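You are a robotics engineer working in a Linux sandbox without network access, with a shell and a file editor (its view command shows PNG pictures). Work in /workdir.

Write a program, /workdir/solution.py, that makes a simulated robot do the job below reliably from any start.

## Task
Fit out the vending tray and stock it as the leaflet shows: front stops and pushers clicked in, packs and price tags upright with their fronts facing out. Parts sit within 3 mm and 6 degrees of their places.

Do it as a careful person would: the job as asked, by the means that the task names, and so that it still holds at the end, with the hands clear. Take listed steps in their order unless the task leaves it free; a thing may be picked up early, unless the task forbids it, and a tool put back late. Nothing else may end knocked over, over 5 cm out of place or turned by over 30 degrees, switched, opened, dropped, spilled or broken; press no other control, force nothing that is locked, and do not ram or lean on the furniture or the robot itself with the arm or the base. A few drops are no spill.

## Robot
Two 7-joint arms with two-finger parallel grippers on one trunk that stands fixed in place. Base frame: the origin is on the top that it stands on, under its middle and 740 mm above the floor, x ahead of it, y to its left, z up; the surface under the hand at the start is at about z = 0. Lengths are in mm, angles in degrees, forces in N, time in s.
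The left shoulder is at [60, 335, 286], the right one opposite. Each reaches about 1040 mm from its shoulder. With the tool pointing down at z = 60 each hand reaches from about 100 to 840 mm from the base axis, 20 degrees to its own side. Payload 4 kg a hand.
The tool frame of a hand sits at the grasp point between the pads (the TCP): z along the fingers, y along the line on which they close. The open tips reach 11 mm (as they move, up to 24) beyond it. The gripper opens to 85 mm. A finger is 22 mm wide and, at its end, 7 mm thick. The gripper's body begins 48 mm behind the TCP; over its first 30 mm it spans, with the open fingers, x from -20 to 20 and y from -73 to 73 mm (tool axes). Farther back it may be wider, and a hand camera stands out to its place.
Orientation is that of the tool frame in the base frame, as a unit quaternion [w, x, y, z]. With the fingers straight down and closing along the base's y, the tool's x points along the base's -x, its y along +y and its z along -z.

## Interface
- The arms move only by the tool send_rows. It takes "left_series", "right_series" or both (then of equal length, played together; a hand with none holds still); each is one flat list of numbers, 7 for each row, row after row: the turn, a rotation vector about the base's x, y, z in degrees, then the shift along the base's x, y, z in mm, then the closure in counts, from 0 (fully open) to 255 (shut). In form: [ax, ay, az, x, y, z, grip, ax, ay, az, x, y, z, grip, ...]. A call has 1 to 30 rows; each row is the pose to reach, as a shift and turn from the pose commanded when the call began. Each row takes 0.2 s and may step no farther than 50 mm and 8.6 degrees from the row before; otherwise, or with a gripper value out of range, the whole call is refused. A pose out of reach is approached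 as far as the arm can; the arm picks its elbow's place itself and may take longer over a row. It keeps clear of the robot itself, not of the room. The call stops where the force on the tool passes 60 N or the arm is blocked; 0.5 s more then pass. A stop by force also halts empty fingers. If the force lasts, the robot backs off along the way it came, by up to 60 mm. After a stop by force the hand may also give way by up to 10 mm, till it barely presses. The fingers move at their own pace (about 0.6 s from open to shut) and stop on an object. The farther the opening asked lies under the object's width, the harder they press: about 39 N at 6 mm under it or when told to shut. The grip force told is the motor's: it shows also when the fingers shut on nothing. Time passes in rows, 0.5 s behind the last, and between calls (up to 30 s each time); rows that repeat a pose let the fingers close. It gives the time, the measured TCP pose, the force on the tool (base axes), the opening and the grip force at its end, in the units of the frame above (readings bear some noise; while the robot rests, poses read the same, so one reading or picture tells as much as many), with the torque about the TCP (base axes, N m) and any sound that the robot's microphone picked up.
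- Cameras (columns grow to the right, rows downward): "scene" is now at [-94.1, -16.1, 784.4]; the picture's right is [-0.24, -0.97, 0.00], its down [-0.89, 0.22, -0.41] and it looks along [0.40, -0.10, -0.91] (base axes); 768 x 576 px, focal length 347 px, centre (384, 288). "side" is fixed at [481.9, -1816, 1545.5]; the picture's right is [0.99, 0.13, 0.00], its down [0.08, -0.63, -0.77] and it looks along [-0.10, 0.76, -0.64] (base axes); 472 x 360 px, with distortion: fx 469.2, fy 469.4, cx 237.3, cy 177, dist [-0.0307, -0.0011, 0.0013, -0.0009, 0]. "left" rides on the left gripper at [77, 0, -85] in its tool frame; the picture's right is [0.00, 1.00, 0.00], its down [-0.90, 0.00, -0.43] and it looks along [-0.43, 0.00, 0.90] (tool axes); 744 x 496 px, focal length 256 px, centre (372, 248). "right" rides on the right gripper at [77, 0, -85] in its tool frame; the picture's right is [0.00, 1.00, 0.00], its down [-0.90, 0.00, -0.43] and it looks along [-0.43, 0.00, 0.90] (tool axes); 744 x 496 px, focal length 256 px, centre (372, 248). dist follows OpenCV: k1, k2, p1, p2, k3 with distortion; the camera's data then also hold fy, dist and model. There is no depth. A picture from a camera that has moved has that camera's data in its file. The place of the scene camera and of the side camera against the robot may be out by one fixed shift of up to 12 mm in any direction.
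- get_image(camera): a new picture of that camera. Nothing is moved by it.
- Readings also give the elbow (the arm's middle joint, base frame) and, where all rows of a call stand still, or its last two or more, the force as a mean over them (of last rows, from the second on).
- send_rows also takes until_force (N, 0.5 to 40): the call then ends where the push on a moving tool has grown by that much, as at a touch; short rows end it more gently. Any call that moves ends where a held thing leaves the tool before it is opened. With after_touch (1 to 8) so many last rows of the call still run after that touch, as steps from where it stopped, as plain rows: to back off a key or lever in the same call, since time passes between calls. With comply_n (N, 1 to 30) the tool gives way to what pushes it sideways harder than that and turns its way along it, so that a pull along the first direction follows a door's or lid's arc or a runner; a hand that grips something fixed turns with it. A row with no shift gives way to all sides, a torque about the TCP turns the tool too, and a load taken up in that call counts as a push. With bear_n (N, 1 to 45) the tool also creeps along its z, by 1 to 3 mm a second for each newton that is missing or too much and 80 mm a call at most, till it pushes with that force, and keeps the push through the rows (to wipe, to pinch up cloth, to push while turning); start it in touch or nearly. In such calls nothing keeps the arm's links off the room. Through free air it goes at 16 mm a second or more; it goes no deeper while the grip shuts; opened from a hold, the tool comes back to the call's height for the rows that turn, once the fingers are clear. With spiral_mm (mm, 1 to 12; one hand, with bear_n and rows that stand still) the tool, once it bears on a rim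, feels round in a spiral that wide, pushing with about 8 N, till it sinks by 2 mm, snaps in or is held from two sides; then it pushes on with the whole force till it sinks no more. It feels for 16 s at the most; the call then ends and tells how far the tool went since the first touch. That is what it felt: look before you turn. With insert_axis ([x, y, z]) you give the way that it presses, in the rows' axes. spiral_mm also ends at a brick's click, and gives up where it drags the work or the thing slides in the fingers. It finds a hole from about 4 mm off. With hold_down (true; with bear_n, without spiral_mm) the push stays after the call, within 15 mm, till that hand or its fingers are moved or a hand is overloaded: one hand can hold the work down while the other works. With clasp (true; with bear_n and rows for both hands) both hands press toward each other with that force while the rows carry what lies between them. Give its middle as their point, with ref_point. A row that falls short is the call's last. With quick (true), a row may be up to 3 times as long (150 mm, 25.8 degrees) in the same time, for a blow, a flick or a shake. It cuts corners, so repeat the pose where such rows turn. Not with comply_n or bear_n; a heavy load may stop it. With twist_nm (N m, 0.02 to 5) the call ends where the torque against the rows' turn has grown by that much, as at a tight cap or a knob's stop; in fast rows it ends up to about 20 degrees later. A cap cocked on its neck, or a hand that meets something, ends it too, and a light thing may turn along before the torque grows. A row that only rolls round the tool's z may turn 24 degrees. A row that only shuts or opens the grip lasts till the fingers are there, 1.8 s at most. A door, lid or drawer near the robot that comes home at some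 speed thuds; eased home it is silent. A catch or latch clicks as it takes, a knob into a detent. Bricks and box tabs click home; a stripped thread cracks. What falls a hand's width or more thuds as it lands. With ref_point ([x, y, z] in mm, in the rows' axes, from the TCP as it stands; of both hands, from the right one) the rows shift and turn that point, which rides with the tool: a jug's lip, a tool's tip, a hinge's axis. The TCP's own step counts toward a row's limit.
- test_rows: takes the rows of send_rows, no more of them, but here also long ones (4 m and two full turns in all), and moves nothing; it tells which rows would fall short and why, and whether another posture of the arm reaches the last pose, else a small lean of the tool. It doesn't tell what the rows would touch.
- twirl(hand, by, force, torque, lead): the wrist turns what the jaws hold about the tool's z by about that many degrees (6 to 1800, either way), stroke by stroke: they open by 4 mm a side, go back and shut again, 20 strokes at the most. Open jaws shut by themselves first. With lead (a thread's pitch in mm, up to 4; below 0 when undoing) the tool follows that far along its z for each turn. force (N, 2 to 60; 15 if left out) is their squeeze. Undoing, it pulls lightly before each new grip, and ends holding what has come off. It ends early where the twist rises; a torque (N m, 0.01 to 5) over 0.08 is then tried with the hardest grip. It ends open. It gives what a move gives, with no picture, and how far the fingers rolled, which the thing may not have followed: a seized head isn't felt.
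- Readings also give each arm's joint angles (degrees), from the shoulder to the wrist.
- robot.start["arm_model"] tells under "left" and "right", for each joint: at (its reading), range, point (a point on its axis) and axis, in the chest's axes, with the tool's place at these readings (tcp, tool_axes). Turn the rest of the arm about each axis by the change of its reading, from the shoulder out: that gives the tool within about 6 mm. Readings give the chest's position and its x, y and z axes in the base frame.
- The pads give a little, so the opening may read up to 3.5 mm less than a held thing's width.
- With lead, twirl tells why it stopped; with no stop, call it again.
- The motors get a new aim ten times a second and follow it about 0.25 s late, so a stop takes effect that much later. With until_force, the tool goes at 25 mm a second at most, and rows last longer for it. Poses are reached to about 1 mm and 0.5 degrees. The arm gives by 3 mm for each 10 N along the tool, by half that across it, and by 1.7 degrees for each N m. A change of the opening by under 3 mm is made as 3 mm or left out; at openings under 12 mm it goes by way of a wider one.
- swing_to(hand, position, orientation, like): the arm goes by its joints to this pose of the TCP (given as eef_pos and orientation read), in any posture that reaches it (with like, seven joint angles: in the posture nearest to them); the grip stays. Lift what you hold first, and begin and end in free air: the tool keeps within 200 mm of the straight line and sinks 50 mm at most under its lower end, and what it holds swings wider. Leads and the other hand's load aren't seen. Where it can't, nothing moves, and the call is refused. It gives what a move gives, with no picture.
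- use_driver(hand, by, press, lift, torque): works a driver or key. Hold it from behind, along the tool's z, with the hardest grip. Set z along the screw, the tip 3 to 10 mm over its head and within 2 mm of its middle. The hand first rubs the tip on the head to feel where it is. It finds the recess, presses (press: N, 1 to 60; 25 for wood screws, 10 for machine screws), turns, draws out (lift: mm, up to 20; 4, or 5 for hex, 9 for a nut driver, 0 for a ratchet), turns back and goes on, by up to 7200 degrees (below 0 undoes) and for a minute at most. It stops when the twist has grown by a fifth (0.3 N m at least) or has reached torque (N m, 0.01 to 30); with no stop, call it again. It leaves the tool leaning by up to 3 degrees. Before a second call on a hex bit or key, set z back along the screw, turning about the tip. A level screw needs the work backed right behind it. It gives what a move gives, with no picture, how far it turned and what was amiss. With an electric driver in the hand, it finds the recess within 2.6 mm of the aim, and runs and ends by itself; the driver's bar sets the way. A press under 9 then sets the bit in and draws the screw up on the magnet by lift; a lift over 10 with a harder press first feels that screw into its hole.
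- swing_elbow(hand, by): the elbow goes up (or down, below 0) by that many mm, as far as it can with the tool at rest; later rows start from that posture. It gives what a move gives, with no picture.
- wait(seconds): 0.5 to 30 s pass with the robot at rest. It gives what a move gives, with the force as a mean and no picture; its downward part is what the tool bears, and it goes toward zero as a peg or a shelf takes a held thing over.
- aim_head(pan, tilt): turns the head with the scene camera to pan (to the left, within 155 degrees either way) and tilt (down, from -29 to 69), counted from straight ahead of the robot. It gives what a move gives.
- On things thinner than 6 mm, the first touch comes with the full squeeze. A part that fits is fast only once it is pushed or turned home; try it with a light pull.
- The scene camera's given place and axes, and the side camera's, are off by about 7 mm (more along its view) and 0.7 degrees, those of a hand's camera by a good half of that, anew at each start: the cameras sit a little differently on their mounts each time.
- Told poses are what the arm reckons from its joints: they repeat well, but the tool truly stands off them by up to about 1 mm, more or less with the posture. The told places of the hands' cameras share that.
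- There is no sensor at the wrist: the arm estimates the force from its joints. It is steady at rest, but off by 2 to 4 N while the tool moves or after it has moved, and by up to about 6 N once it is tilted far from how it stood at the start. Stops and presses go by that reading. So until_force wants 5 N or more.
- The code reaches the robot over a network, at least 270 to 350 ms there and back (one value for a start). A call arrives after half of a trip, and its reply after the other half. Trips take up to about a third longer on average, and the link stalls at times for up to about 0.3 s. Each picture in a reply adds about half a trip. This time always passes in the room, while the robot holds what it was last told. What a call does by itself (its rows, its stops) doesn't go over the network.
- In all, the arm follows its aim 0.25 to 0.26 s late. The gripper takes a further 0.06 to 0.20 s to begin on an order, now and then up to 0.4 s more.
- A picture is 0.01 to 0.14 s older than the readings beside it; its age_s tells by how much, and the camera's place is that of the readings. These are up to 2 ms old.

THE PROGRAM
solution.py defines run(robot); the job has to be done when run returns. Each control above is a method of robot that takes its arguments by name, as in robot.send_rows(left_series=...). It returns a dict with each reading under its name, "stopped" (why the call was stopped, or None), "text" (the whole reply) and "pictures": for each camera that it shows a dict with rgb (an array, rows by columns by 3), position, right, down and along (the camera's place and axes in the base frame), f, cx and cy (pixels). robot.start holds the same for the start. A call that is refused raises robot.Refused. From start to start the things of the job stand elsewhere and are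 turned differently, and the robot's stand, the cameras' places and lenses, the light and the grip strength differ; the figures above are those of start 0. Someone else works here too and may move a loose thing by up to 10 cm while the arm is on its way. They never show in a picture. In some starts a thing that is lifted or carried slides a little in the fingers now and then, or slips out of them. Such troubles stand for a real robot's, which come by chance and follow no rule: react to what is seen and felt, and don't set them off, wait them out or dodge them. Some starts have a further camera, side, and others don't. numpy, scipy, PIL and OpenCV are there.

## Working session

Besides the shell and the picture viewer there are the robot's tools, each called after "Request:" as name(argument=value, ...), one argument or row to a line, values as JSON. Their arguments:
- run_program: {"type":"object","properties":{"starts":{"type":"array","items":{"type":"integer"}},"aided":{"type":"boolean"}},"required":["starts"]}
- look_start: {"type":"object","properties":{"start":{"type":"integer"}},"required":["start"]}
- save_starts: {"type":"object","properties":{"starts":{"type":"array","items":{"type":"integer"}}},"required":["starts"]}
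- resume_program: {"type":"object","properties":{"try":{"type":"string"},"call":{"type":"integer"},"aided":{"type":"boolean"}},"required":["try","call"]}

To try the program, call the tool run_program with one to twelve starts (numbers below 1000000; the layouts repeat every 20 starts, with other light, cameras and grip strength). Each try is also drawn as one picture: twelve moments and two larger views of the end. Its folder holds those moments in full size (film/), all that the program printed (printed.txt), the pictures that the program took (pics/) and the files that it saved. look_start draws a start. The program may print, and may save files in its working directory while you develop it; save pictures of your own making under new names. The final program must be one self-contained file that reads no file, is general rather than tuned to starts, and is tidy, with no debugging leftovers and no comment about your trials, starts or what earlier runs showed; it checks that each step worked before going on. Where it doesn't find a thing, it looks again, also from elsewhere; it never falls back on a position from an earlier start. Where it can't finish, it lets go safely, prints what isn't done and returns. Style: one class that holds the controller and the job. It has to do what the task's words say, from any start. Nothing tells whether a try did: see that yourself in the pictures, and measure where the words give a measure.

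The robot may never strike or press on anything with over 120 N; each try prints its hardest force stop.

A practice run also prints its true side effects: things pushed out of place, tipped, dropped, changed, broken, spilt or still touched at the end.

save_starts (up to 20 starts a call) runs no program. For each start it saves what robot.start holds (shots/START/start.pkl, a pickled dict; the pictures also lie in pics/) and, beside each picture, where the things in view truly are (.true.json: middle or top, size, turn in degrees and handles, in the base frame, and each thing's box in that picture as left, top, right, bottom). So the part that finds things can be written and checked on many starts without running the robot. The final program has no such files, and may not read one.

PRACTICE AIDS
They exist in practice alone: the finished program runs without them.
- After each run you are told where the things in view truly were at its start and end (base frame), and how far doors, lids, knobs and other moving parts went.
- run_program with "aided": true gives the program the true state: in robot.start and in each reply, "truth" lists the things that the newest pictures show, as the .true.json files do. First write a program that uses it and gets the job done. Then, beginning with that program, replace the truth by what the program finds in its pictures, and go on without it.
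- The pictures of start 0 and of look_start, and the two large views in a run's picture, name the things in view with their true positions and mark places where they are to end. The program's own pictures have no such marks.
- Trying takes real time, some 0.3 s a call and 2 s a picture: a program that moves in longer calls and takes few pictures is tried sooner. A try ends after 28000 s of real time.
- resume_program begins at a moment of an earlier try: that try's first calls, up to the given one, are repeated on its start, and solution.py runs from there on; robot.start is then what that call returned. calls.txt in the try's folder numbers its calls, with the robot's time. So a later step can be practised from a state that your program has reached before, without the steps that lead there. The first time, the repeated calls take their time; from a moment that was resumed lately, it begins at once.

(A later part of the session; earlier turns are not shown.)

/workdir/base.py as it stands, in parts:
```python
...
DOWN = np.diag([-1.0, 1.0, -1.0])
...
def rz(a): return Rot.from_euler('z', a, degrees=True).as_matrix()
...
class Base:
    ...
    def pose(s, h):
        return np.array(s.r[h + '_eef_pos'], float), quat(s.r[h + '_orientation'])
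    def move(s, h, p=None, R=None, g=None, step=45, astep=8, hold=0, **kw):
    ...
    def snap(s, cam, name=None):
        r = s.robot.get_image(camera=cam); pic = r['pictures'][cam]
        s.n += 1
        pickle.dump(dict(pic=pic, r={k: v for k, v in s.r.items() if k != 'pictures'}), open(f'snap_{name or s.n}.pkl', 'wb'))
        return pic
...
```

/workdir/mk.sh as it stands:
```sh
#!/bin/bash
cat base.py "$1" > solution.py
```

View /workdir/pics/a.png

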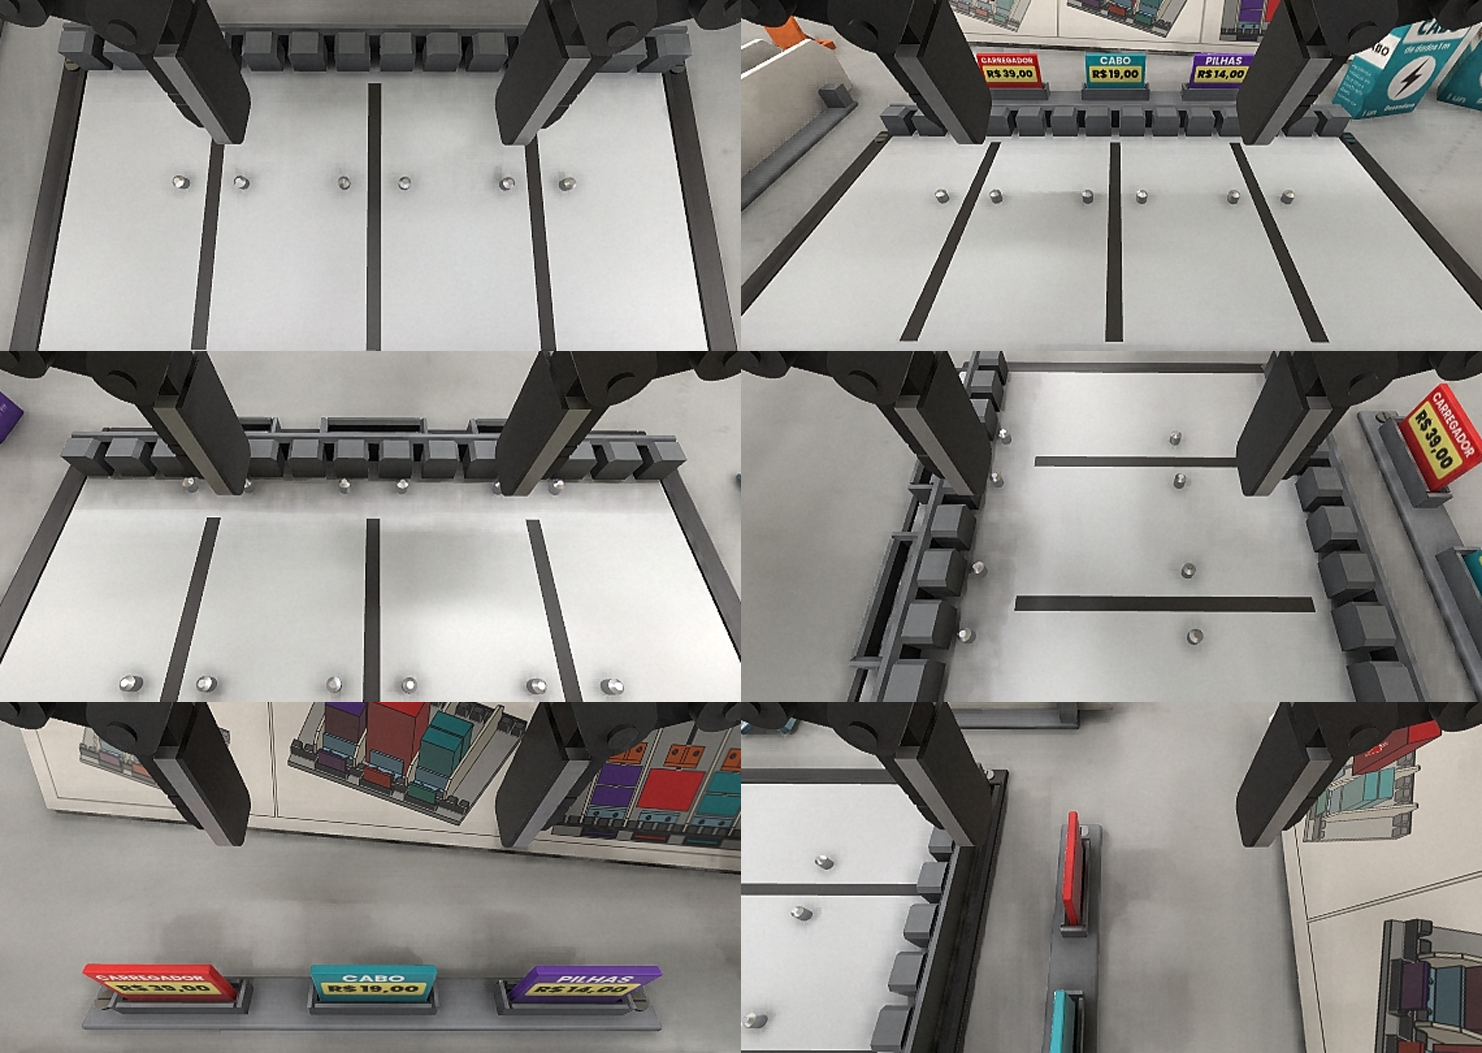

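View /workdir/pics/b.png

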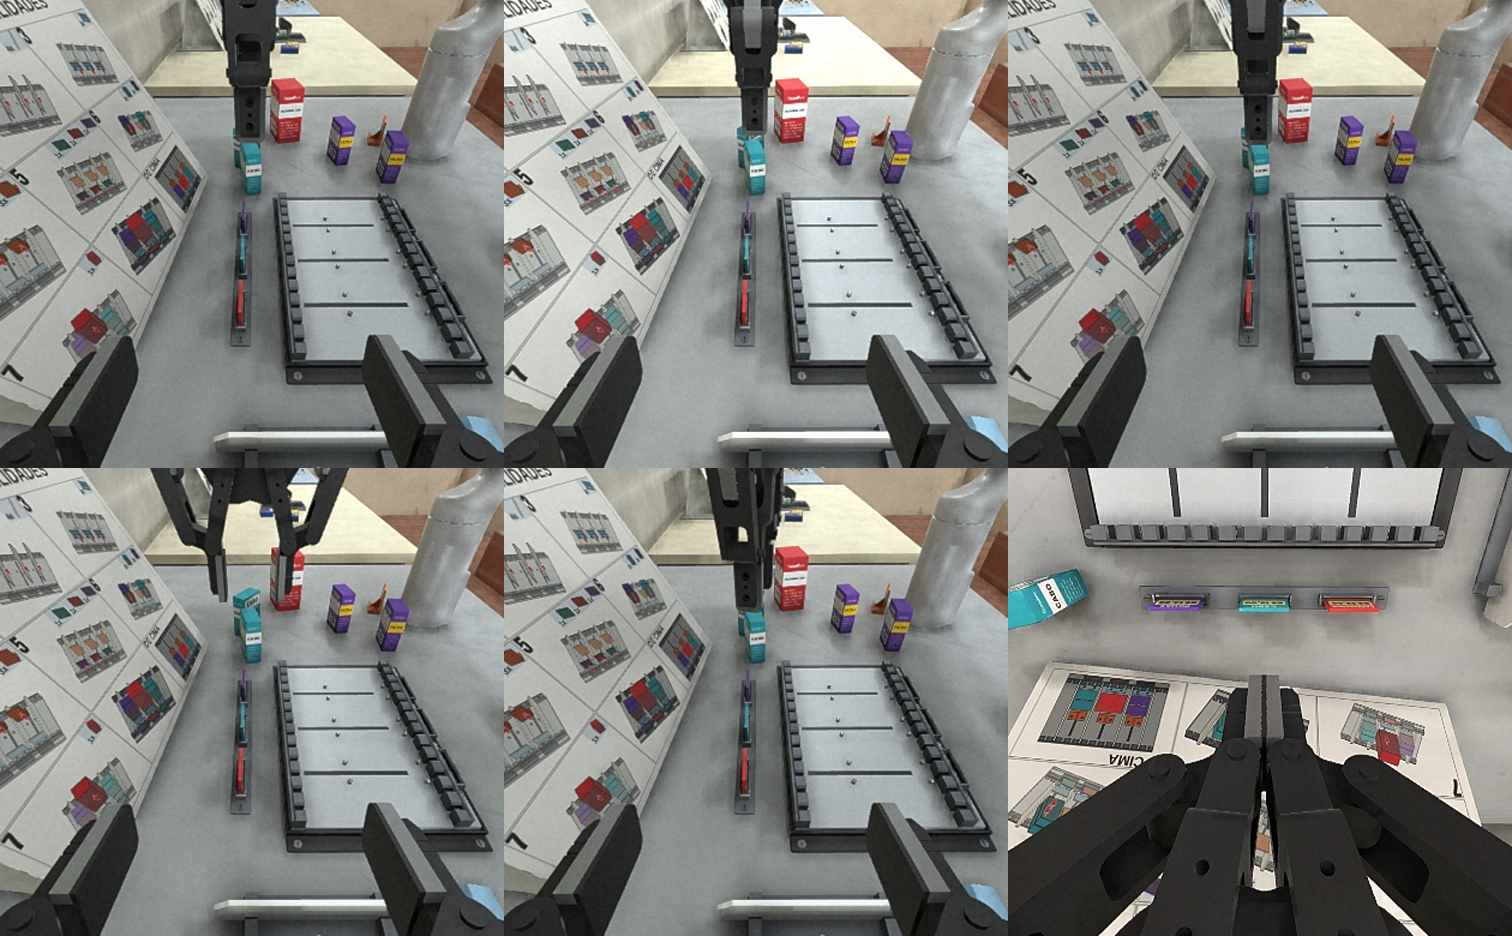

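```bash
cd /workdir; cat > ba.py <<'E'
import pickle,glob,numpy as np,cv2,sys,itertools
from scipy.optimize import least_squares
from scipy.spatial.transform import Rotation as Rot
def load(f):
    d=pickle.load(open(f,'rb')); p=d['pic']
    R=np.array([p['right'],p['down'],p['along']]).T
    U,_,V=np.linalg.svd(R); 
    return dict(rgb=p['rgb'],R=U@V,c=np.array(p['position'],float),f=p['f'],cx=p['cx'],cy=p['cy'],r=d['r'],name=f)
def corr(v,x):
    w=dict(v); w['c']=v['c']+v['R']@x[:3]; w['R']=v['R']@Rot.from_rotvec(x[3:6]/100).as_matrix()
    if len(x)>6: w['f']=v['f']+x[6]
    return w
def ray(v,uv):
    uv=np.atleast_2d(uv)
    d=np.c_[(uv[:,0]+.5-v['cx'])/v['f'],(uv[:,1]+.5-v['cy'])/v['f'],np.ones(len(uv))]@v['R'].T
    return d/np.linalg.norm(d,axis=1,keepdims=True)
def proj(v,P):
    q=(np.atleast_2d(P)-v['c'])@v['R']
    return np.c_[q[:,0]/q[:,2]*v['f']+v['cx']-.5,q[:,1]/q[:,2]*v['f']+v['cy']-.5]
def ba(vs,usef=False):
    sift=cv2.SIFT_create(contrastThreshold=0.015)
    F=[]
    for v in vs:
        g=cv2.cvtColor(v['rgb'],cv2.COLOR_RGB2GRAY); g2=cv2.resize(g,None,fx=2,fy=2,interpolation=cv2.INTER_CUBIC)
        k,d=sift.detectAndCompute(g2,None); pt=(np.array([a.pt for a in k])-.25+.5)/2-.5
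        ok=(pt[:,1]<283)|((np.abs(pt[:,0]-372)<85)&(pt[:,1]<400))
        F.append((pt[ok],d[ok]))
    M=[]
    for i,j in itertools.combinations(range(len(vs)),2):
        if np.linalg.norm(vs[i]['c']-vs[j]['c'])<25: continue
        m=cv2.BFMatcher().knnMatch(F[i][1],F[j][1],k=2)
        m=[a for a,b in m if a.distance<.7*b.distance]
        if len(m)>5: M.append((i,j,F[i][0][[a.queryIdx for a in m]],F[j][0][[a.trainIdx for a in m]]))
    def res(x,M):
        W=[corr(v,x) for v in vs]; o=[]
        for i,j,a,b in M:
            da,db=ray(W[i],a),ray(W[j],b); t=W[j]['c']-W[i]['c']; t/=np.linalg.norm(t)
            na=np.cross(t,da); nb=np.cross(t,db)
            o.append(256*np.sum(na*db,1)/np.sqrt(np.sum(na**2,1)+np.sum(nb**2,1)))
        return o
    x=np.zeros(7 if usef else 6)
    for th in (12,4,1.5):
        r=res(x,M); M2=[(i,j,a[abs(e)<th],b[abs(e)<th]) for (i,j,a,b),e in zip(M,r) if (abs(e)<th).sum()>3]
        s=least_squares(lambda x:np.concatenate(res(x,M2)),x,loss='cauchy',f_scale=th/4); x=s.x
        print(th,len(s.fun),np.round(x,2),np.median(abs(s.fun)))
    return x
def ortho(v,z,x0,x1,y0,y1,s):
    X,Y=np.meshgrid(np.arange(x1,x0,-1/s),np.arange(y1,y0,-1/s),indexing='ij')
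    uv=proj(v,np.c_[X.ravel(),Y.ravel(),np.full(X.size,z)]).astype(np.float32).reshape(*X.shape,2)
    return cv2.remap(v['rgb'],uv[...,0],uv[...,1],cv2.INTER_CUBIC)
if __name__=='__main__':
    vs=[load(f'runs/004_start4/snap_t{i}.pkl') for i in range(19)]
    ba(vs,True); x=ba(vs); np.save('x004r.npy',x)
    vs=[load(f) for f in glob.glob('runs/003_start0/snap_*.pkl') if 'leaf' not in f and 'packs' not in f]
    ba(vs,True); x=ba(vs); np.save('x003l.npy',x)
E
python3 ba.py
```

```text
12 2675 [-0.69  2.98  4.43 -0.47 -0.2  -0.48  3.06] 0.8131094745689785
4 1864 [-0.73  3.12  7.45 -0.41 -0.15 -0.7   0.37] 0.37056083261447015
1.5 1579 [-0.6   3.03  7.89 -0.39 -0.2  -0.68  0.08] 0.2953718135809137
12 2675 [-0.76  3.    6.3  -0.51 -0.17 -0.49] 0.7440853581511641
4 1873 [-0.75  3.13  7.72 -0.41 -0.14 -0.69] 0.3735488094862338
1.5 1582 [-0.6   3.05  7.94 -0.38 -0.2  -0.68] 0.2967713019153695
12 3135 [-1.16  6.18 -9.55  0.03 -0.14  0.38  4.61] 1.537053927291562
4 1982 [-1.99  6.17 -8.3  -0.08  0.2   0.23  1.99] 0.4985040827358052
1.5 1443 [-2.11  6.95 -9.29 -0.07  0.27  0.19  1.23] 0.2901807523842395
12 3135 [ -1.25   7.83 -11.16  -0.18  -0.08   0.4 ] 1.522403753641786
4 1971 [-2.04  6.59 -7.64 -0.04  0.23  0.22] 0.48619904944705117
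1.5 1429 [-2.18  7.15 -8.57 -0.01  0.3   0.17] 0.2837408927809789
```

```bash
cd /workdir; cat > o1.py <<'E'
from ba import *
x=np.load('x004r.npy')
vs=[corr(load(f'runs/004_start4/snap_t{i}.pkl'),x) for i in range(19)]
def grid(im,x0,x1,y0,y1,s,st=10):
    im=im.copy()
    for X in range(int(np.ceil(x0/st))*st,x1,st):
        r=int((x1-X)*s); cv2.line(im,(0,r),(8,r),(255,255,0),1); cv2.putText(im,str(X),(9,r+4),0,.35,(255,255,0))
    for Y in range(int(np.ceil(y0/st))*st,y1,st*2):
        c=int((y1-Y)*s); cv2.line(im,(c,0),(c,8),(255,255,0),1); cv2.putText(im,str(Y),(c-10,19),0,.35,(255,255,0))
    return im
if __name__=='__main__':
  # plate height by agreement between views
  for z in np.arange(2,14,1.):
    a=[ortho(vs[i],z,260,350,-90,90,2).astype(float).mean(2) for i in (0,2,3)]
    a=[cv2.Sobel(cv2.GaussianBlur(b,(0,0),1.5),-1,1,0) for b in a]
    print(z,np.corrcoef(a[1].ravel(),a[2].ravel())[0,1].round(2),np.corrcoef(a[0].ravel(),a[2].ravel())[0,1].round(2),end=' | ')
  B=(170,480,-170,170,4)
  cv2.imwrite('pics/a.png',grid(ortho(vs[0],8,*B),*B)[:,:,::-1])
E
python3 o1.py
```

```text
2.0 0.72 0.87 | 3.0 0.75 0.89 | 4.0 0.79 0.9 | 5.0 0.82 0.91 | 6.0 0.85 0.92 | 7.0 0.87 0.93 | 8.0 0.89 0.94 | 9.0 0.92 0.95 | 10.0 0.93 0.95 | 11.0 0.95 0.96 | 12.0 0.96 0.97 | 13.0 0.97 0.97 | 
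```

View /workdir/pics/a.png

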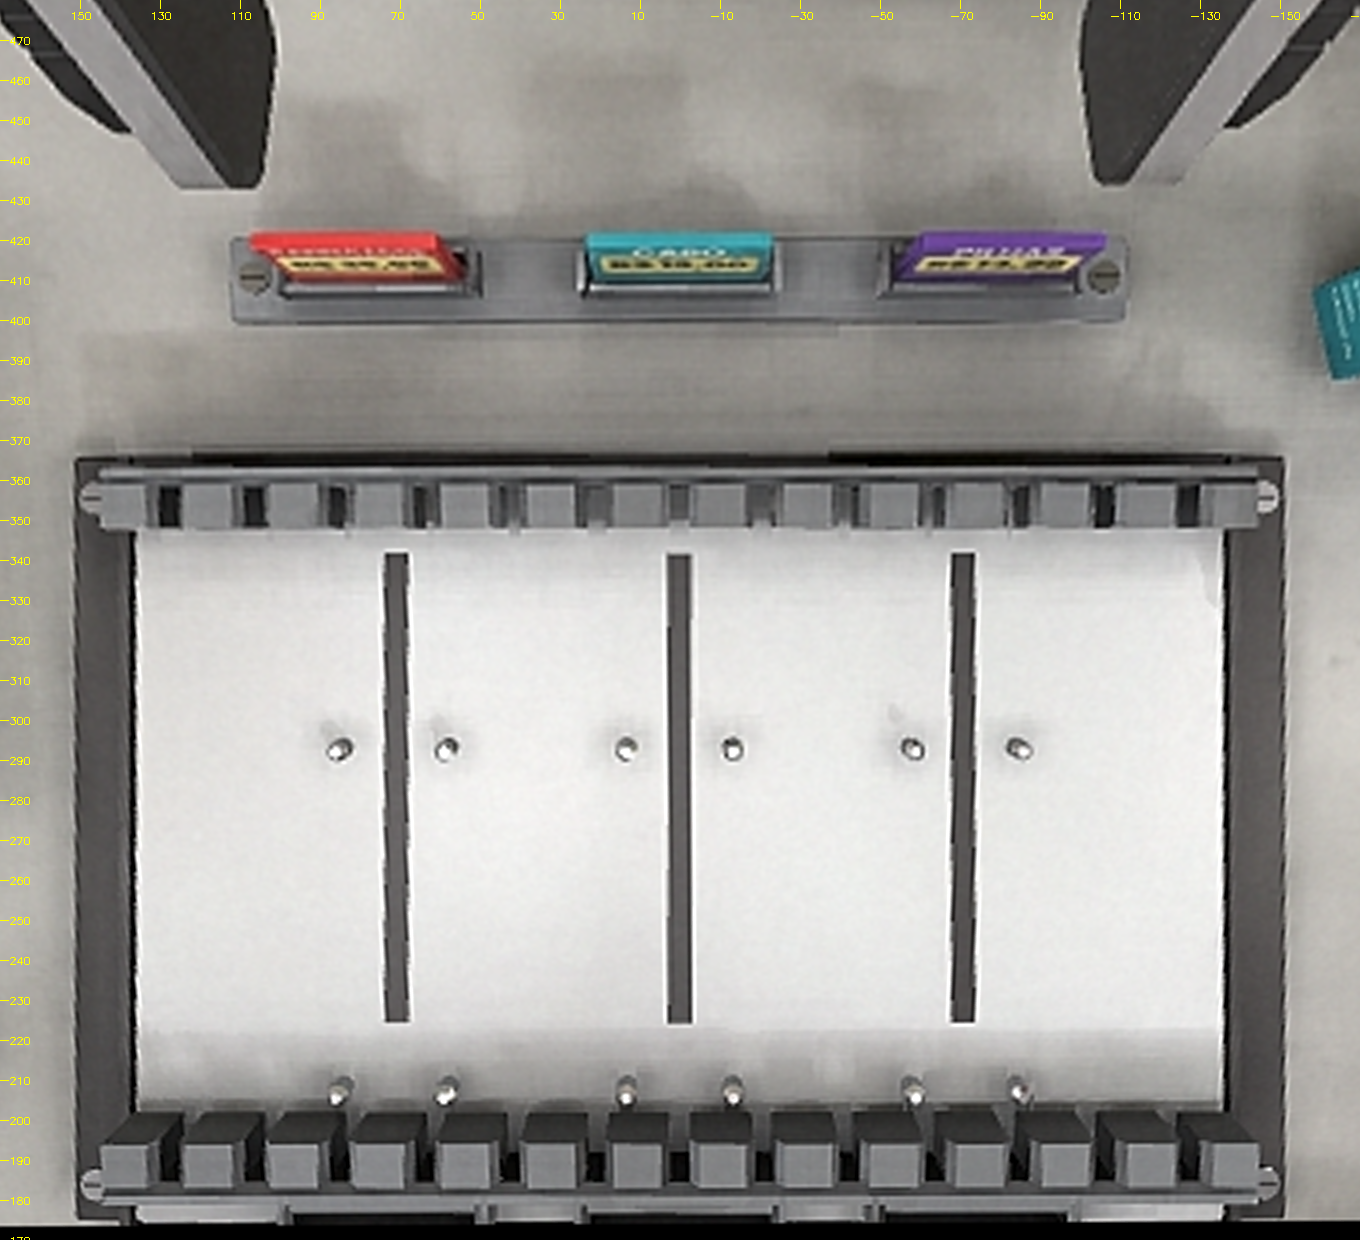

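```bash
cd /workdir; cat > o2.py <<'E'
from o1 import *
from scipy.ndimage import map_coordinates
raw=[load(f'runs/004_start4/snap_t{i}.pkl') for i in range(19)]
for v in raw: v['g']=cv2.GaussianBlur(v['rgb'].astype(np.float32).mean(2),(0,0),.7)
def pts(t):
    x,y,z,yaw,hw,L,pitch=t; P=[];N=[]
    for k in(-1,0,1):
        for sg in(-1,1):
            for a in np.linspace(-.95,.95,24): P.append((a*L,k*pitch+sg*hw,0)); N.append((0,sg,0))
            for b in(-1,0,1): P.append((sg*L,k*pitch+b*1.,0)); N.append((sg,0,0))
    R=Rot.from_euler('z',yaw,degrees=True).as_matrix()
    return np.array(P)@R.T+[x,y,z],np.array(N,float)@R.T
def measure(v,P,N,r):
    uv=proj(v,P); T=np.cross(N,[0,0,1]); t=proj(v,P+T)-uv; t/=np.linalg.norm(t,axis=1,keepdims=True); n=np.c_[-t[:,1],t[:,0]]
    n*=np.sign(np.sum((proj(v,P+N)-uv)*n,1))[:,None]
    s=np.arange(-r,r+.01,.5); q=uv[:,None]+s[None,:,None]*n[:,None]
    pr=map_coordinates(v['g'],[q[...,1],q[...,0]],order=1,mode='nearest'); g=np.gradient(pr,axis=1)
    k=np.clip(g.argmax(1),1,len(s)-2); i=np.arange(len(k)); a,b,c=g[i,k-1],g[i,k],g[i,k+1]
    d=s[k]+.5*np.clip(.5*(a-c)/(a-2*b+c-1e-9),-1,1)
    ok=(b>8)&(uv[:,0]>8)&(uv[:,0]<736)&(uv[:,1]>8)&((uv[:,1]<278)|((abs(uv[:,0]-372)<80)&(uv[:,1]<400)))
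    return ok,uv+d[:,None]*n,n
p=np.r_[x,283.5,0,12,0,3,58,70]
for r in(5,3,2):
    P,N=pts(p[6:]); M=[measure(corr(v,p[:6]),P,N,r) for v in raw]
    def res(p):
        P,N=pts(p[6:]); return [np.sum((proj(corr(v,p[:6]),P)-m)*n,1)[ok] for v,(ok,m,n) in zip(raw,M)]
    p=least_squares(lambda p:np.concatenate(res(p)),p,loss='cauchy',f_scale=.7).x
    print(np.round(p,2))
print([(len(e),round(float(np.median(abs(e))),2)) for e in res(p) if len(e)])
# per-view shift
out=[]
for v,(ok,m,n) in zip(raw,M):
    w=corr(v,p[:6]); P,N=pts(p[6:])
    if ok.sum()<40: out.append(None); continue
    f=lambda d:np.r_[np.sum((proj(corr(w,np.r_[d[:3],d[3:]]),P)-m)*n,1)[ok],d[:3]*.3,d[3:]*3]
    d=least_squares(f,np.zeros(6),loss='cauchy',f_scale=.5).x; print(np.round(w['R']@d[:3],2),np.round(d[3:],2),np.median(abs(f(d))).round(2)); w=corr(w,d); w['c']=w['c']-[p[6],p[7],0]; out.append(w)
pickle.dump((p,out),open('tray_views.pkl','wb'))
E
python3 o2.py
```

```text
[-5.0000e-01  3.6200e+00  7.2500e+00 -1.8000e-01 -2.6000e-01 -8.2000e-01
  2.8429e+02 -3.2000e-01  1.2150e+01  2.0000e-02  3.0100e+00  5.7890e+01
  6.9860e+01]
[-5.000e-01  3.630e+00  7.260e+00 -1.700e-01 -2.600e-01 -8.300e-01
  2.843e+02 -3.100e-01  1.214e+01  1.000e-02  3.010e+00  5.790e+01
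  6.986e+01]
[-5.000e-01  3.630e+00  7.260e+00 -1.800e-01 -2.600e-01 -8.300e-01
  2.843e+02 -3.100e-01  1.214e+01  1.000e-02  3.010e+00  5.790e+01
  6.986e+01]
[(162, 0.41), (162, 0.33), (153, 0.41), (153, 0.31), (126, 0.25), (124, 0.34), (120, 0.27), (144, 0.92), (153, 0.21), (147, 0.21), (108, 0.21), (9, 0.58), (89, 0.13), (87, 0.43), (132, 0.22), (94, 0.13), (44, 0.14)]
[ 0.46 -0.58 -0.32] [-0.01  0.04  0.16] 0.17
[-0.21  0.37 -0.07] [-0.01  0.04  0.13] 0.16
[-0.27 -0.32 -0.44] [ 0.03 -0.01  0.03] 0.12
[-0.   -0.29 -0.09] [-0.05  0.03  0.22] 0.08
[ 0.51 -0.25 -0.07] [-0.06  0.09  0.31] 0.17
[ 0.37 -0.3  -0.01] [-0.02  0.08  0.25] 0.16
[ 0.43 -0.02  0.13] [-0.05 -0.06  0.14] 0.17
[-0.1   0.07  0.02] [-0.04  0.25  0.2 ] 0.12
[-0.53  0.4   0.08] [0.14 0.18 0.11] 0.15
[ 0.03  0.08 -0.04] [ 0.13  0.12 -0.02] 0.15
[-0.07  0.15 -0.11] [0.07 0.1  0.  ] 0.14
[-0.59 -0.12  0.11] [-0.   -0.04  0.03] 0.09
[ 0.7  -0.09  0.07] [-0.04  0.05  0.24] 0.13
[0.17 0.37 0.32] [0.33 0.14 0.04] 0.13
[-0.13 -0.23  0.02] [-0.    0.21  0.03] 0.08
[0.   0.01 0.14] [-0.   -0.    0.02] 0.13
```

```bash
cd /workdir; cat > o3.py <<'E'
from o1 import *
p,V=pickle.load(open('tray_views.pkl','rb'))
def g2(im,x0,x1,y0,y1,s):
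    im=im.copy()
    for X in range(int(np.ceil(x0/5))*5,x1,5):
        r=int((x1-X)*s); cv2.line(im,(0,r),(8,r),(255,255,0),1); cv2.putText(im,str(X),(9,r+4),0,.35,(255,255,0))
    for Y in range(int(np.ceil(y0/10))*10,y1,10):
        c=int((y1-Y)*s); cv2.line(im,(c,0),(c,8),(255,255,0),1); cv2.putText(im,str(Y),(c-10,19),0,.35,(255,255,0))
    return im
def gam(im): return (255*(im/255.)**.7).astype(np.uint8)
if __name__=='__main__':
    print([i for i,v in enumerate(V) if v is not None]); print([(i,np.round(v['c'])) for i,v in enumerate(V) if v is not None])
    B=(-125,-65,-45,45,7)
    rows=[]
    for i in(1,8,9):
        rows.append(np.hstack([g2(gam(ortho(V[i],z,*B)),*B) for z in (22,26)]))
    cv2.imwrite('pics/a.png',np.vstack(rows)[:,:,::-1])
E
python3 o3.py
```

```text
[0, 1, 2, 3, 4, 5, 6, 7, 8, 9, 10, 13, 14, 15, 16, 18]
[(0, array([ 59.,  -0., 263.])), (1, array([ 73.,   0., 263.])), (2, array([ 66.,  -7., 263.])), (3, array([ 66.,   7., 264.])), (4, array([-22.,  -0., 154.])), (5, array([-21.,  70., 133.])), (6, array([-21., -70., 134.])), (7, array([-104.,   -0.,  126.])), (8, array([ 17.,   0., 138.])), (9, array([-19., -37., 138.])), (10, array([-19., -14., 126.])), (13, array([145.,   1., 148.])), (14, array([ 32.,  -0., 129.])), (15, array([ 66., -84., 126.])), (16, array([-79.,  40., 126.])), (18, array([179., -40., 148.]))]
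```

View /workdir/pics/a.png

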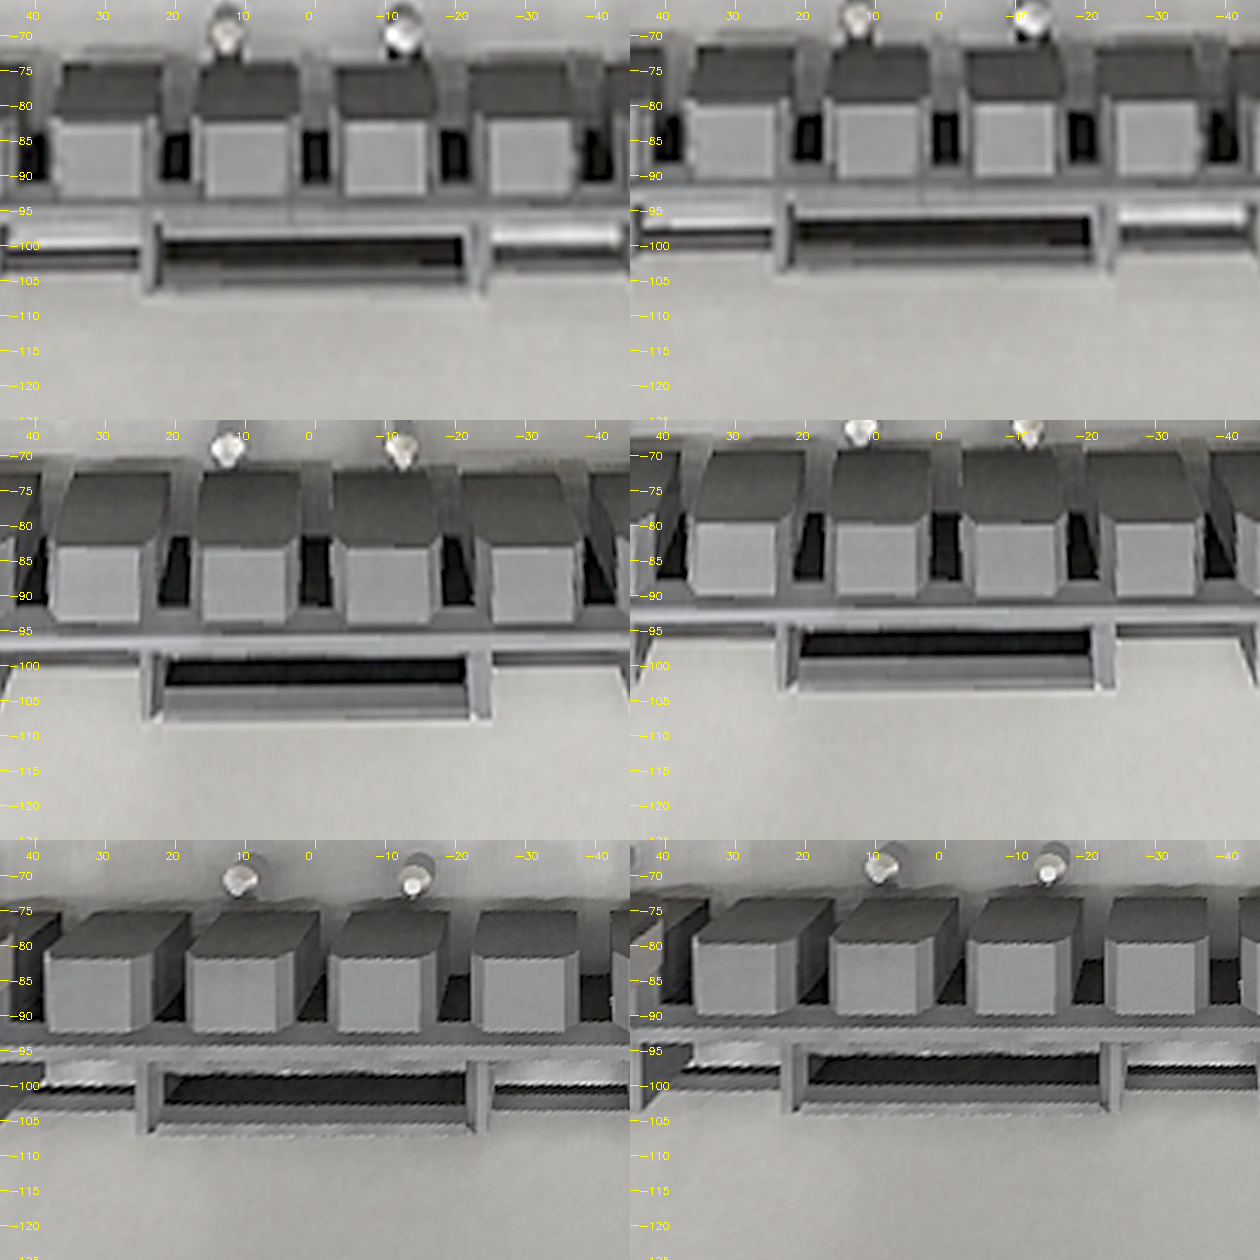

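```bash
cd /workdir; cat > o4.py <<'E'
from o3 import *
B=(50,90,-45,45,7); B2=(-5,20,-30,60,7); B3=(-90,-65,-30,60,7)
rows=[np.hstack([g2(gam(ortho(V[i],26,*B)),*B) for i in ii]) for ii in((0,15),(13,14))]
rows+=[np.hstack([g2(gam(ortho(V[i],z,*B2)),*B2) for i,z in ii]) for ii in(((14,12),(7,12)),((15,18),(7,18)))]
rows+=[np.hstack([g2(gam(ortho(V[i],z,*B3)),*B3) for i,z in ii]) for ii in(((8,12),(9,12)),((16,18),(8,18)))]
cv2.imwrite('pics/a.png',np.vstack(rows)[:,:,::-1])
E
python3 o4.py
```

```text
(no output)
```

View /workdir/pics/a.png

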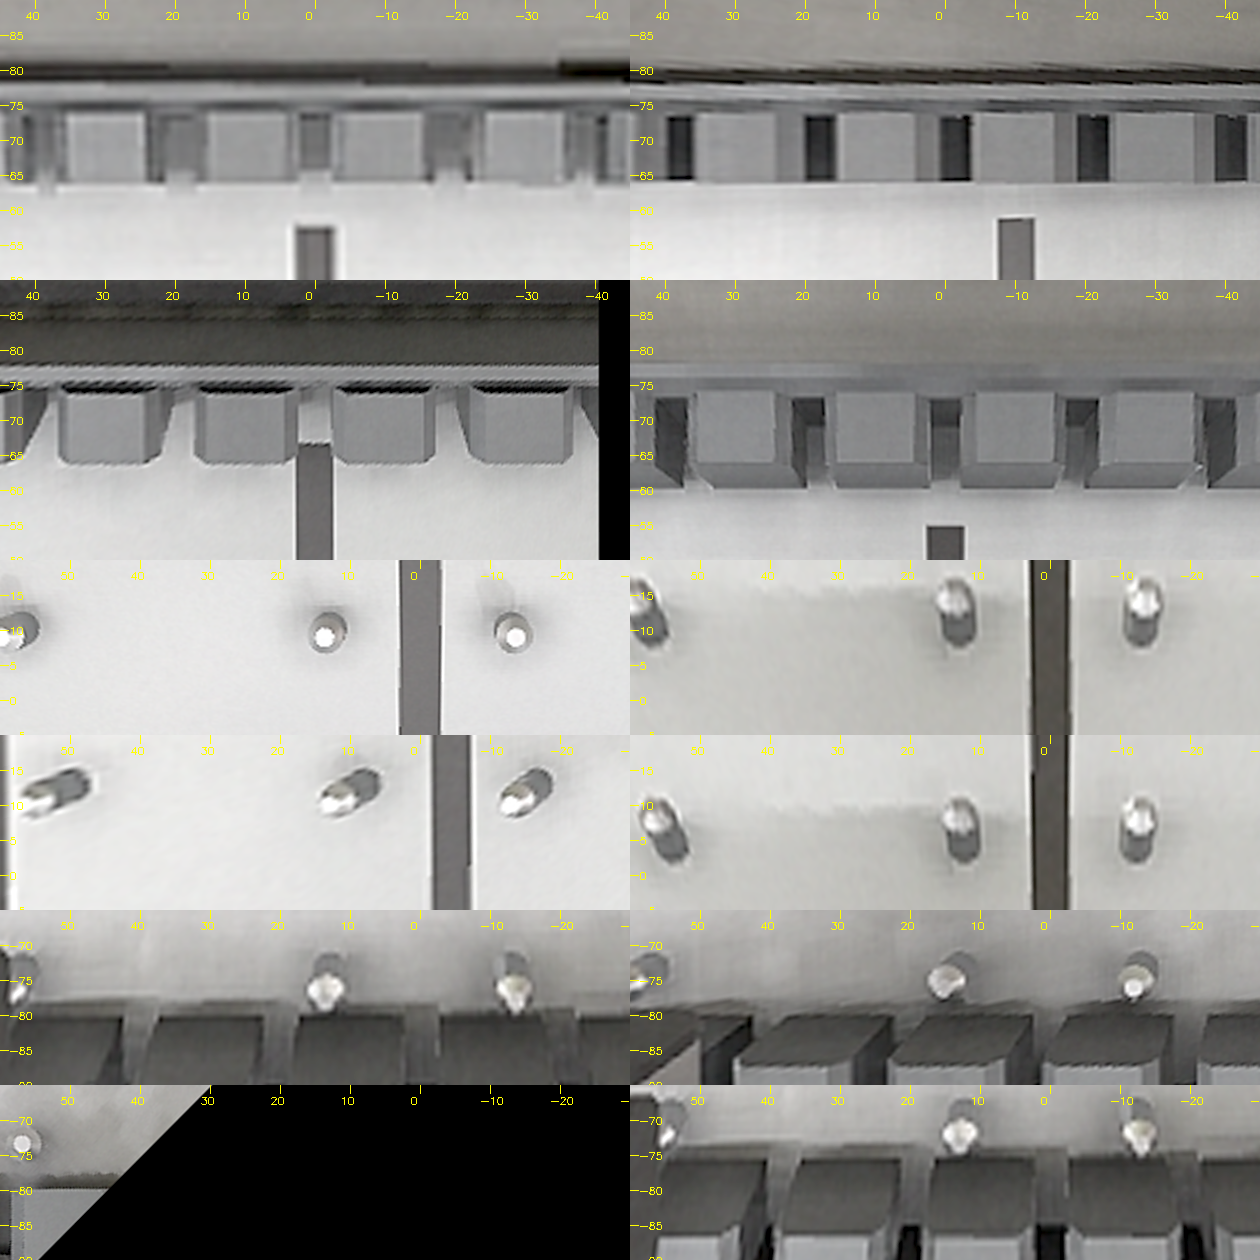

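```bash
cd /workdir
cat > o5.py <<'E'
from o3 import *
x=np.load('x003l.npy')
def V3(n,c,yaw):
    v=corr(load(f'runs/003_start0/snap_{n}.pkl'),x); R=Rot.from_euler('z',yaw+90,degrees=True).as_matrix()
    v['c']=R.T@(v['c']-[c[0],c[1],0]); v['R']=R.T@v['R']; print(n,np.round(v['c'])); return v
B=(-22,22,-32,32,6)
S=[V3(n,(207,211),-65) for n in('stopU_-90','stopU_25','stopU_170','stopU_90')]
P=[V3(n,(278,308),-86) for n in('push_-60','push_0','push_90','push_170')]
rows=[np.hstack([g2(gam(ortho(v,z,*B)),*B) for v in VV]) for VV,z in((S,8),(S,30),(P,8),(P,50))]
cv2.imwrite('pics/a.png',np.vstack(rows)[:,:,::-1])
E
python3 o5.py
```

```text
stopU_-90 [ 20.  43. 180.]
stopU_25 [-47.  -5. 187.]
stopU_170 [ 11. -79. 207.]
stopU_90 [-43. -28. 189.]
push_-60 [ 50.  33. 212.]
push_0 [ -8.  33. 212.]
push_90 [-29. -44. 212.]
push_170 [ 39. -70. 212.]
```

View /workdir/pics/a.png

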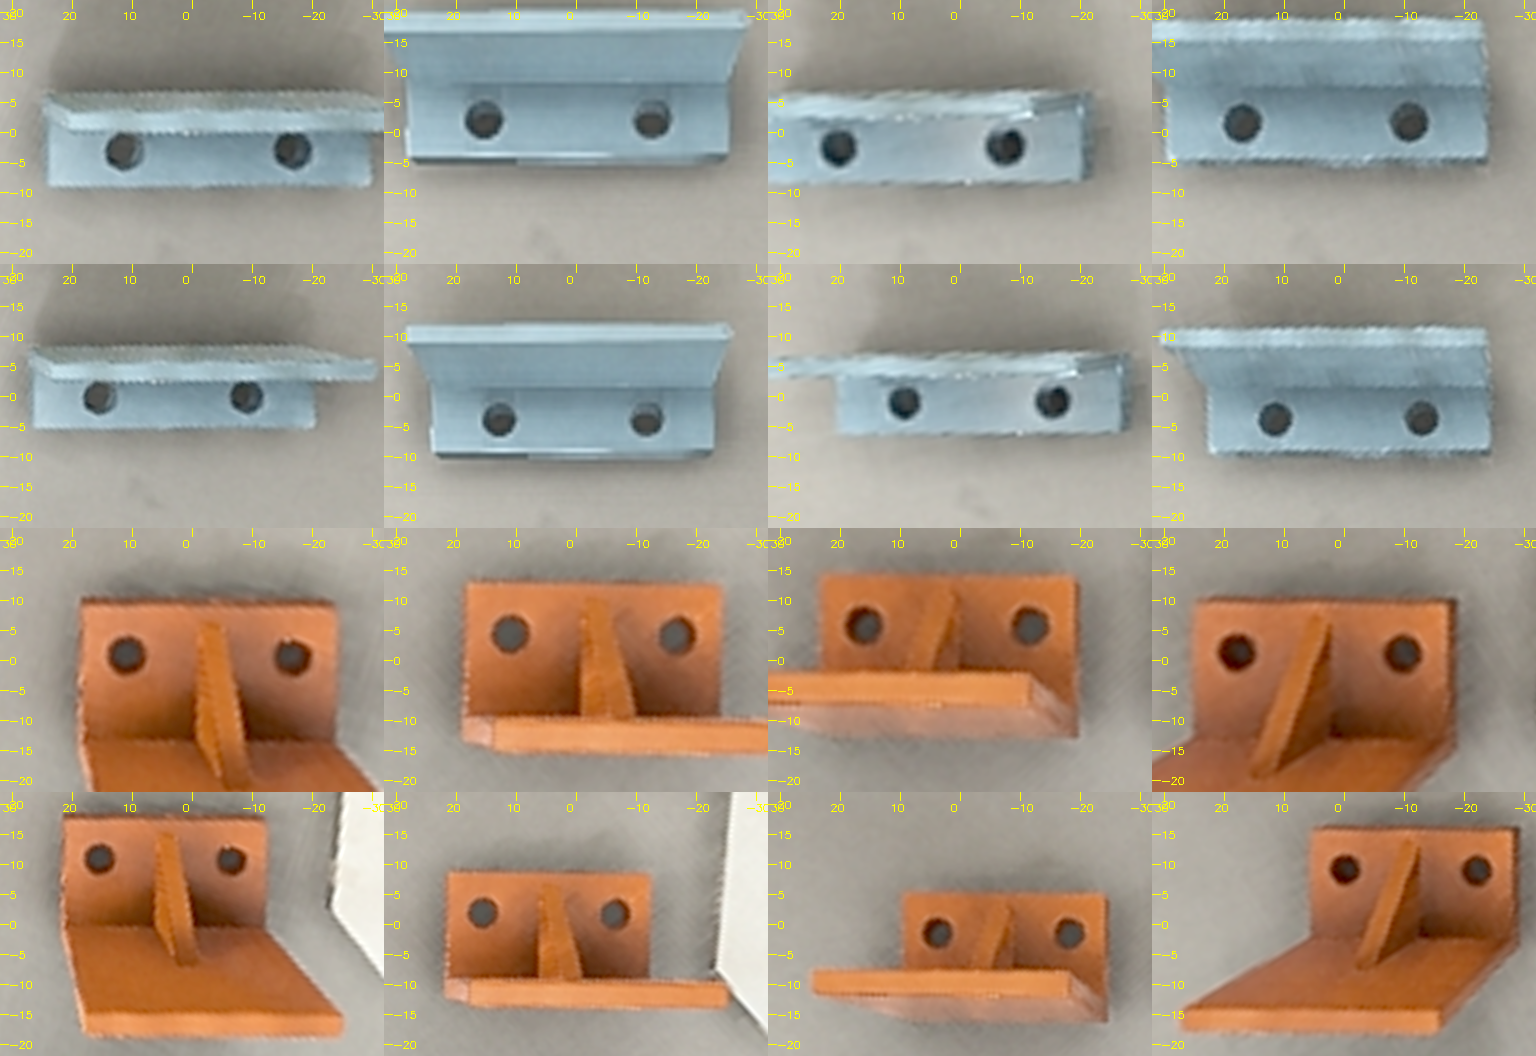

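```bash
cd /workdir
cat > e4.py <<'E'
import time
def run(robot):
    s = Base(robot)
    O=np.array([334.3,0,0])
    def G(w): return int(np.clip(round((85.3-w)*255/85.3),0,255))
    def rep(t,h='left'):
        r=s.r; extra=[l for l in r['text'].split('\n') if not l.startswith(('left_','right_','chest','head','clock','left joints','right joints'))]
        print(t,r['clock'],r[h+'_eef_pos'],r[h+'_wrist_force'],r[h+'_wrist_torque'],r[h+'_finger_gap'],r[h+'_finger_force'],extra)
    def still(h,n,**kw):
        s.r=robot.send_rows(**{h+'_series':[0,0,0,0,0,0,s.g[h]]*n},**kw)
    h='left'
    s.move('right',[380,-380,300])
    for i,(p,y) in enumerate([([350,0,170],0),([330,0,170],90),([300,0,170],160),([280,0,70],90),([236,20,60],90),([310,0,60],0)]):
        s.move(h,p,rz(y)@DOWN,hold=2); s.snap(h,f'cal{i}')
    for (x,y,w) in [(310,35,0),(310,35,40),(180,0,0),(180,0,12),(180,0,40),(180,0,60),(180,0,85)]:
        s.move(h,[x,y,70],rz(90)@DOWN,g=G(w),hold=3)
        z0=(12 if x>300 else 0)+(28 if w<50 else 25 if w<70 else 16)
        s.move(h,[x,y,z0],hold=2); rep('pre')
        s.move(h,[x,y,z0-12],step=.5,until_force=6); rep(f'touch {x} {w}')
        s.p[h]=s.pose(h)[0]; s.move(h,[x,y,70]); rep('up')
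    def job(name,c,th,zg,w,tgt,zt,force,yaw=90,wo=16,**kw):
        R=rz(th+yaw)@DOWN
        s.move(h,[*c,150],R,g=G(wo)); s.move(h,[*c,zg+35],hold=2); s.snap(h,name+'_hov')
        s.move(h,[*c,zg],step=8,hold=1); rep(name+' at'); s.move(h,g=G(w)); rep('shut')
        s.move(h,[*c,150],step=20,hold=1); rep('lift'); s.snap(h,name+'_held')
        s.move(h,[*tgt,150],rz(yaw)@DOWN); s.move(h,[*tgt,zt+22],step=20,hold=2); rep('over'); s.snap(h,name+'_over')
        s.move(h,[*tgt,zt-3],step=1.5,until_force=7); rep('touch')
        for f in force:
            still(h,8,bear_n=f); rep(f'bear {f}')
        still(h,2); rep('after')
        s.move(h,g=G(wo),hold=1); rep('open')
        s.p[h]=s.pose(h)[0]
        s.move(h,s.p[h]+[0,0,45],step=10,hold=1); rep('off'); s.snap(h,name+'_done')
        s.move(h,[*s.p[h][:2],150])
    def off(c,th,dx): return np.array(c)+rz(th)[:2,0]*dx
    job('div',[398,277],0,44+24-18,0,[O[0]-8,100],52+24-18,[10],yaw=0)
    job('stop',off([282,230],-11,5.5),-11,30+24-14,0,[O[0]-73.2+6,70],42+24-14,[10,20,30,45])
    job('push',off([372,377],26,-10.5),26,50+24-16,0,[O[0]+10.2-15,70],62+24-16,[10,20,30,45])
    job('tag',[463,75],0,36+24-13,0,[O[0]-98,0],44+24-13,[8])
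    s.move(h,[380,380,250])
    h='right'
    job('pack',[438,-198],24,74+21-20,48,[O[0]-22,-70],86+21-20,[],yaw=0,wo=62)
    for i,(p,y) in enumerate([([350,0,170],0),([330,0,170],-90),([300,0,170],-160),([300,70,90],0),([270,0,80],-90)]):
        s.move(h,p,rz(y)@DOWN,hold=2); s.snap(h,f'calr{i}')
E
./mk.sh e4.py
```

```text
(no output)
```

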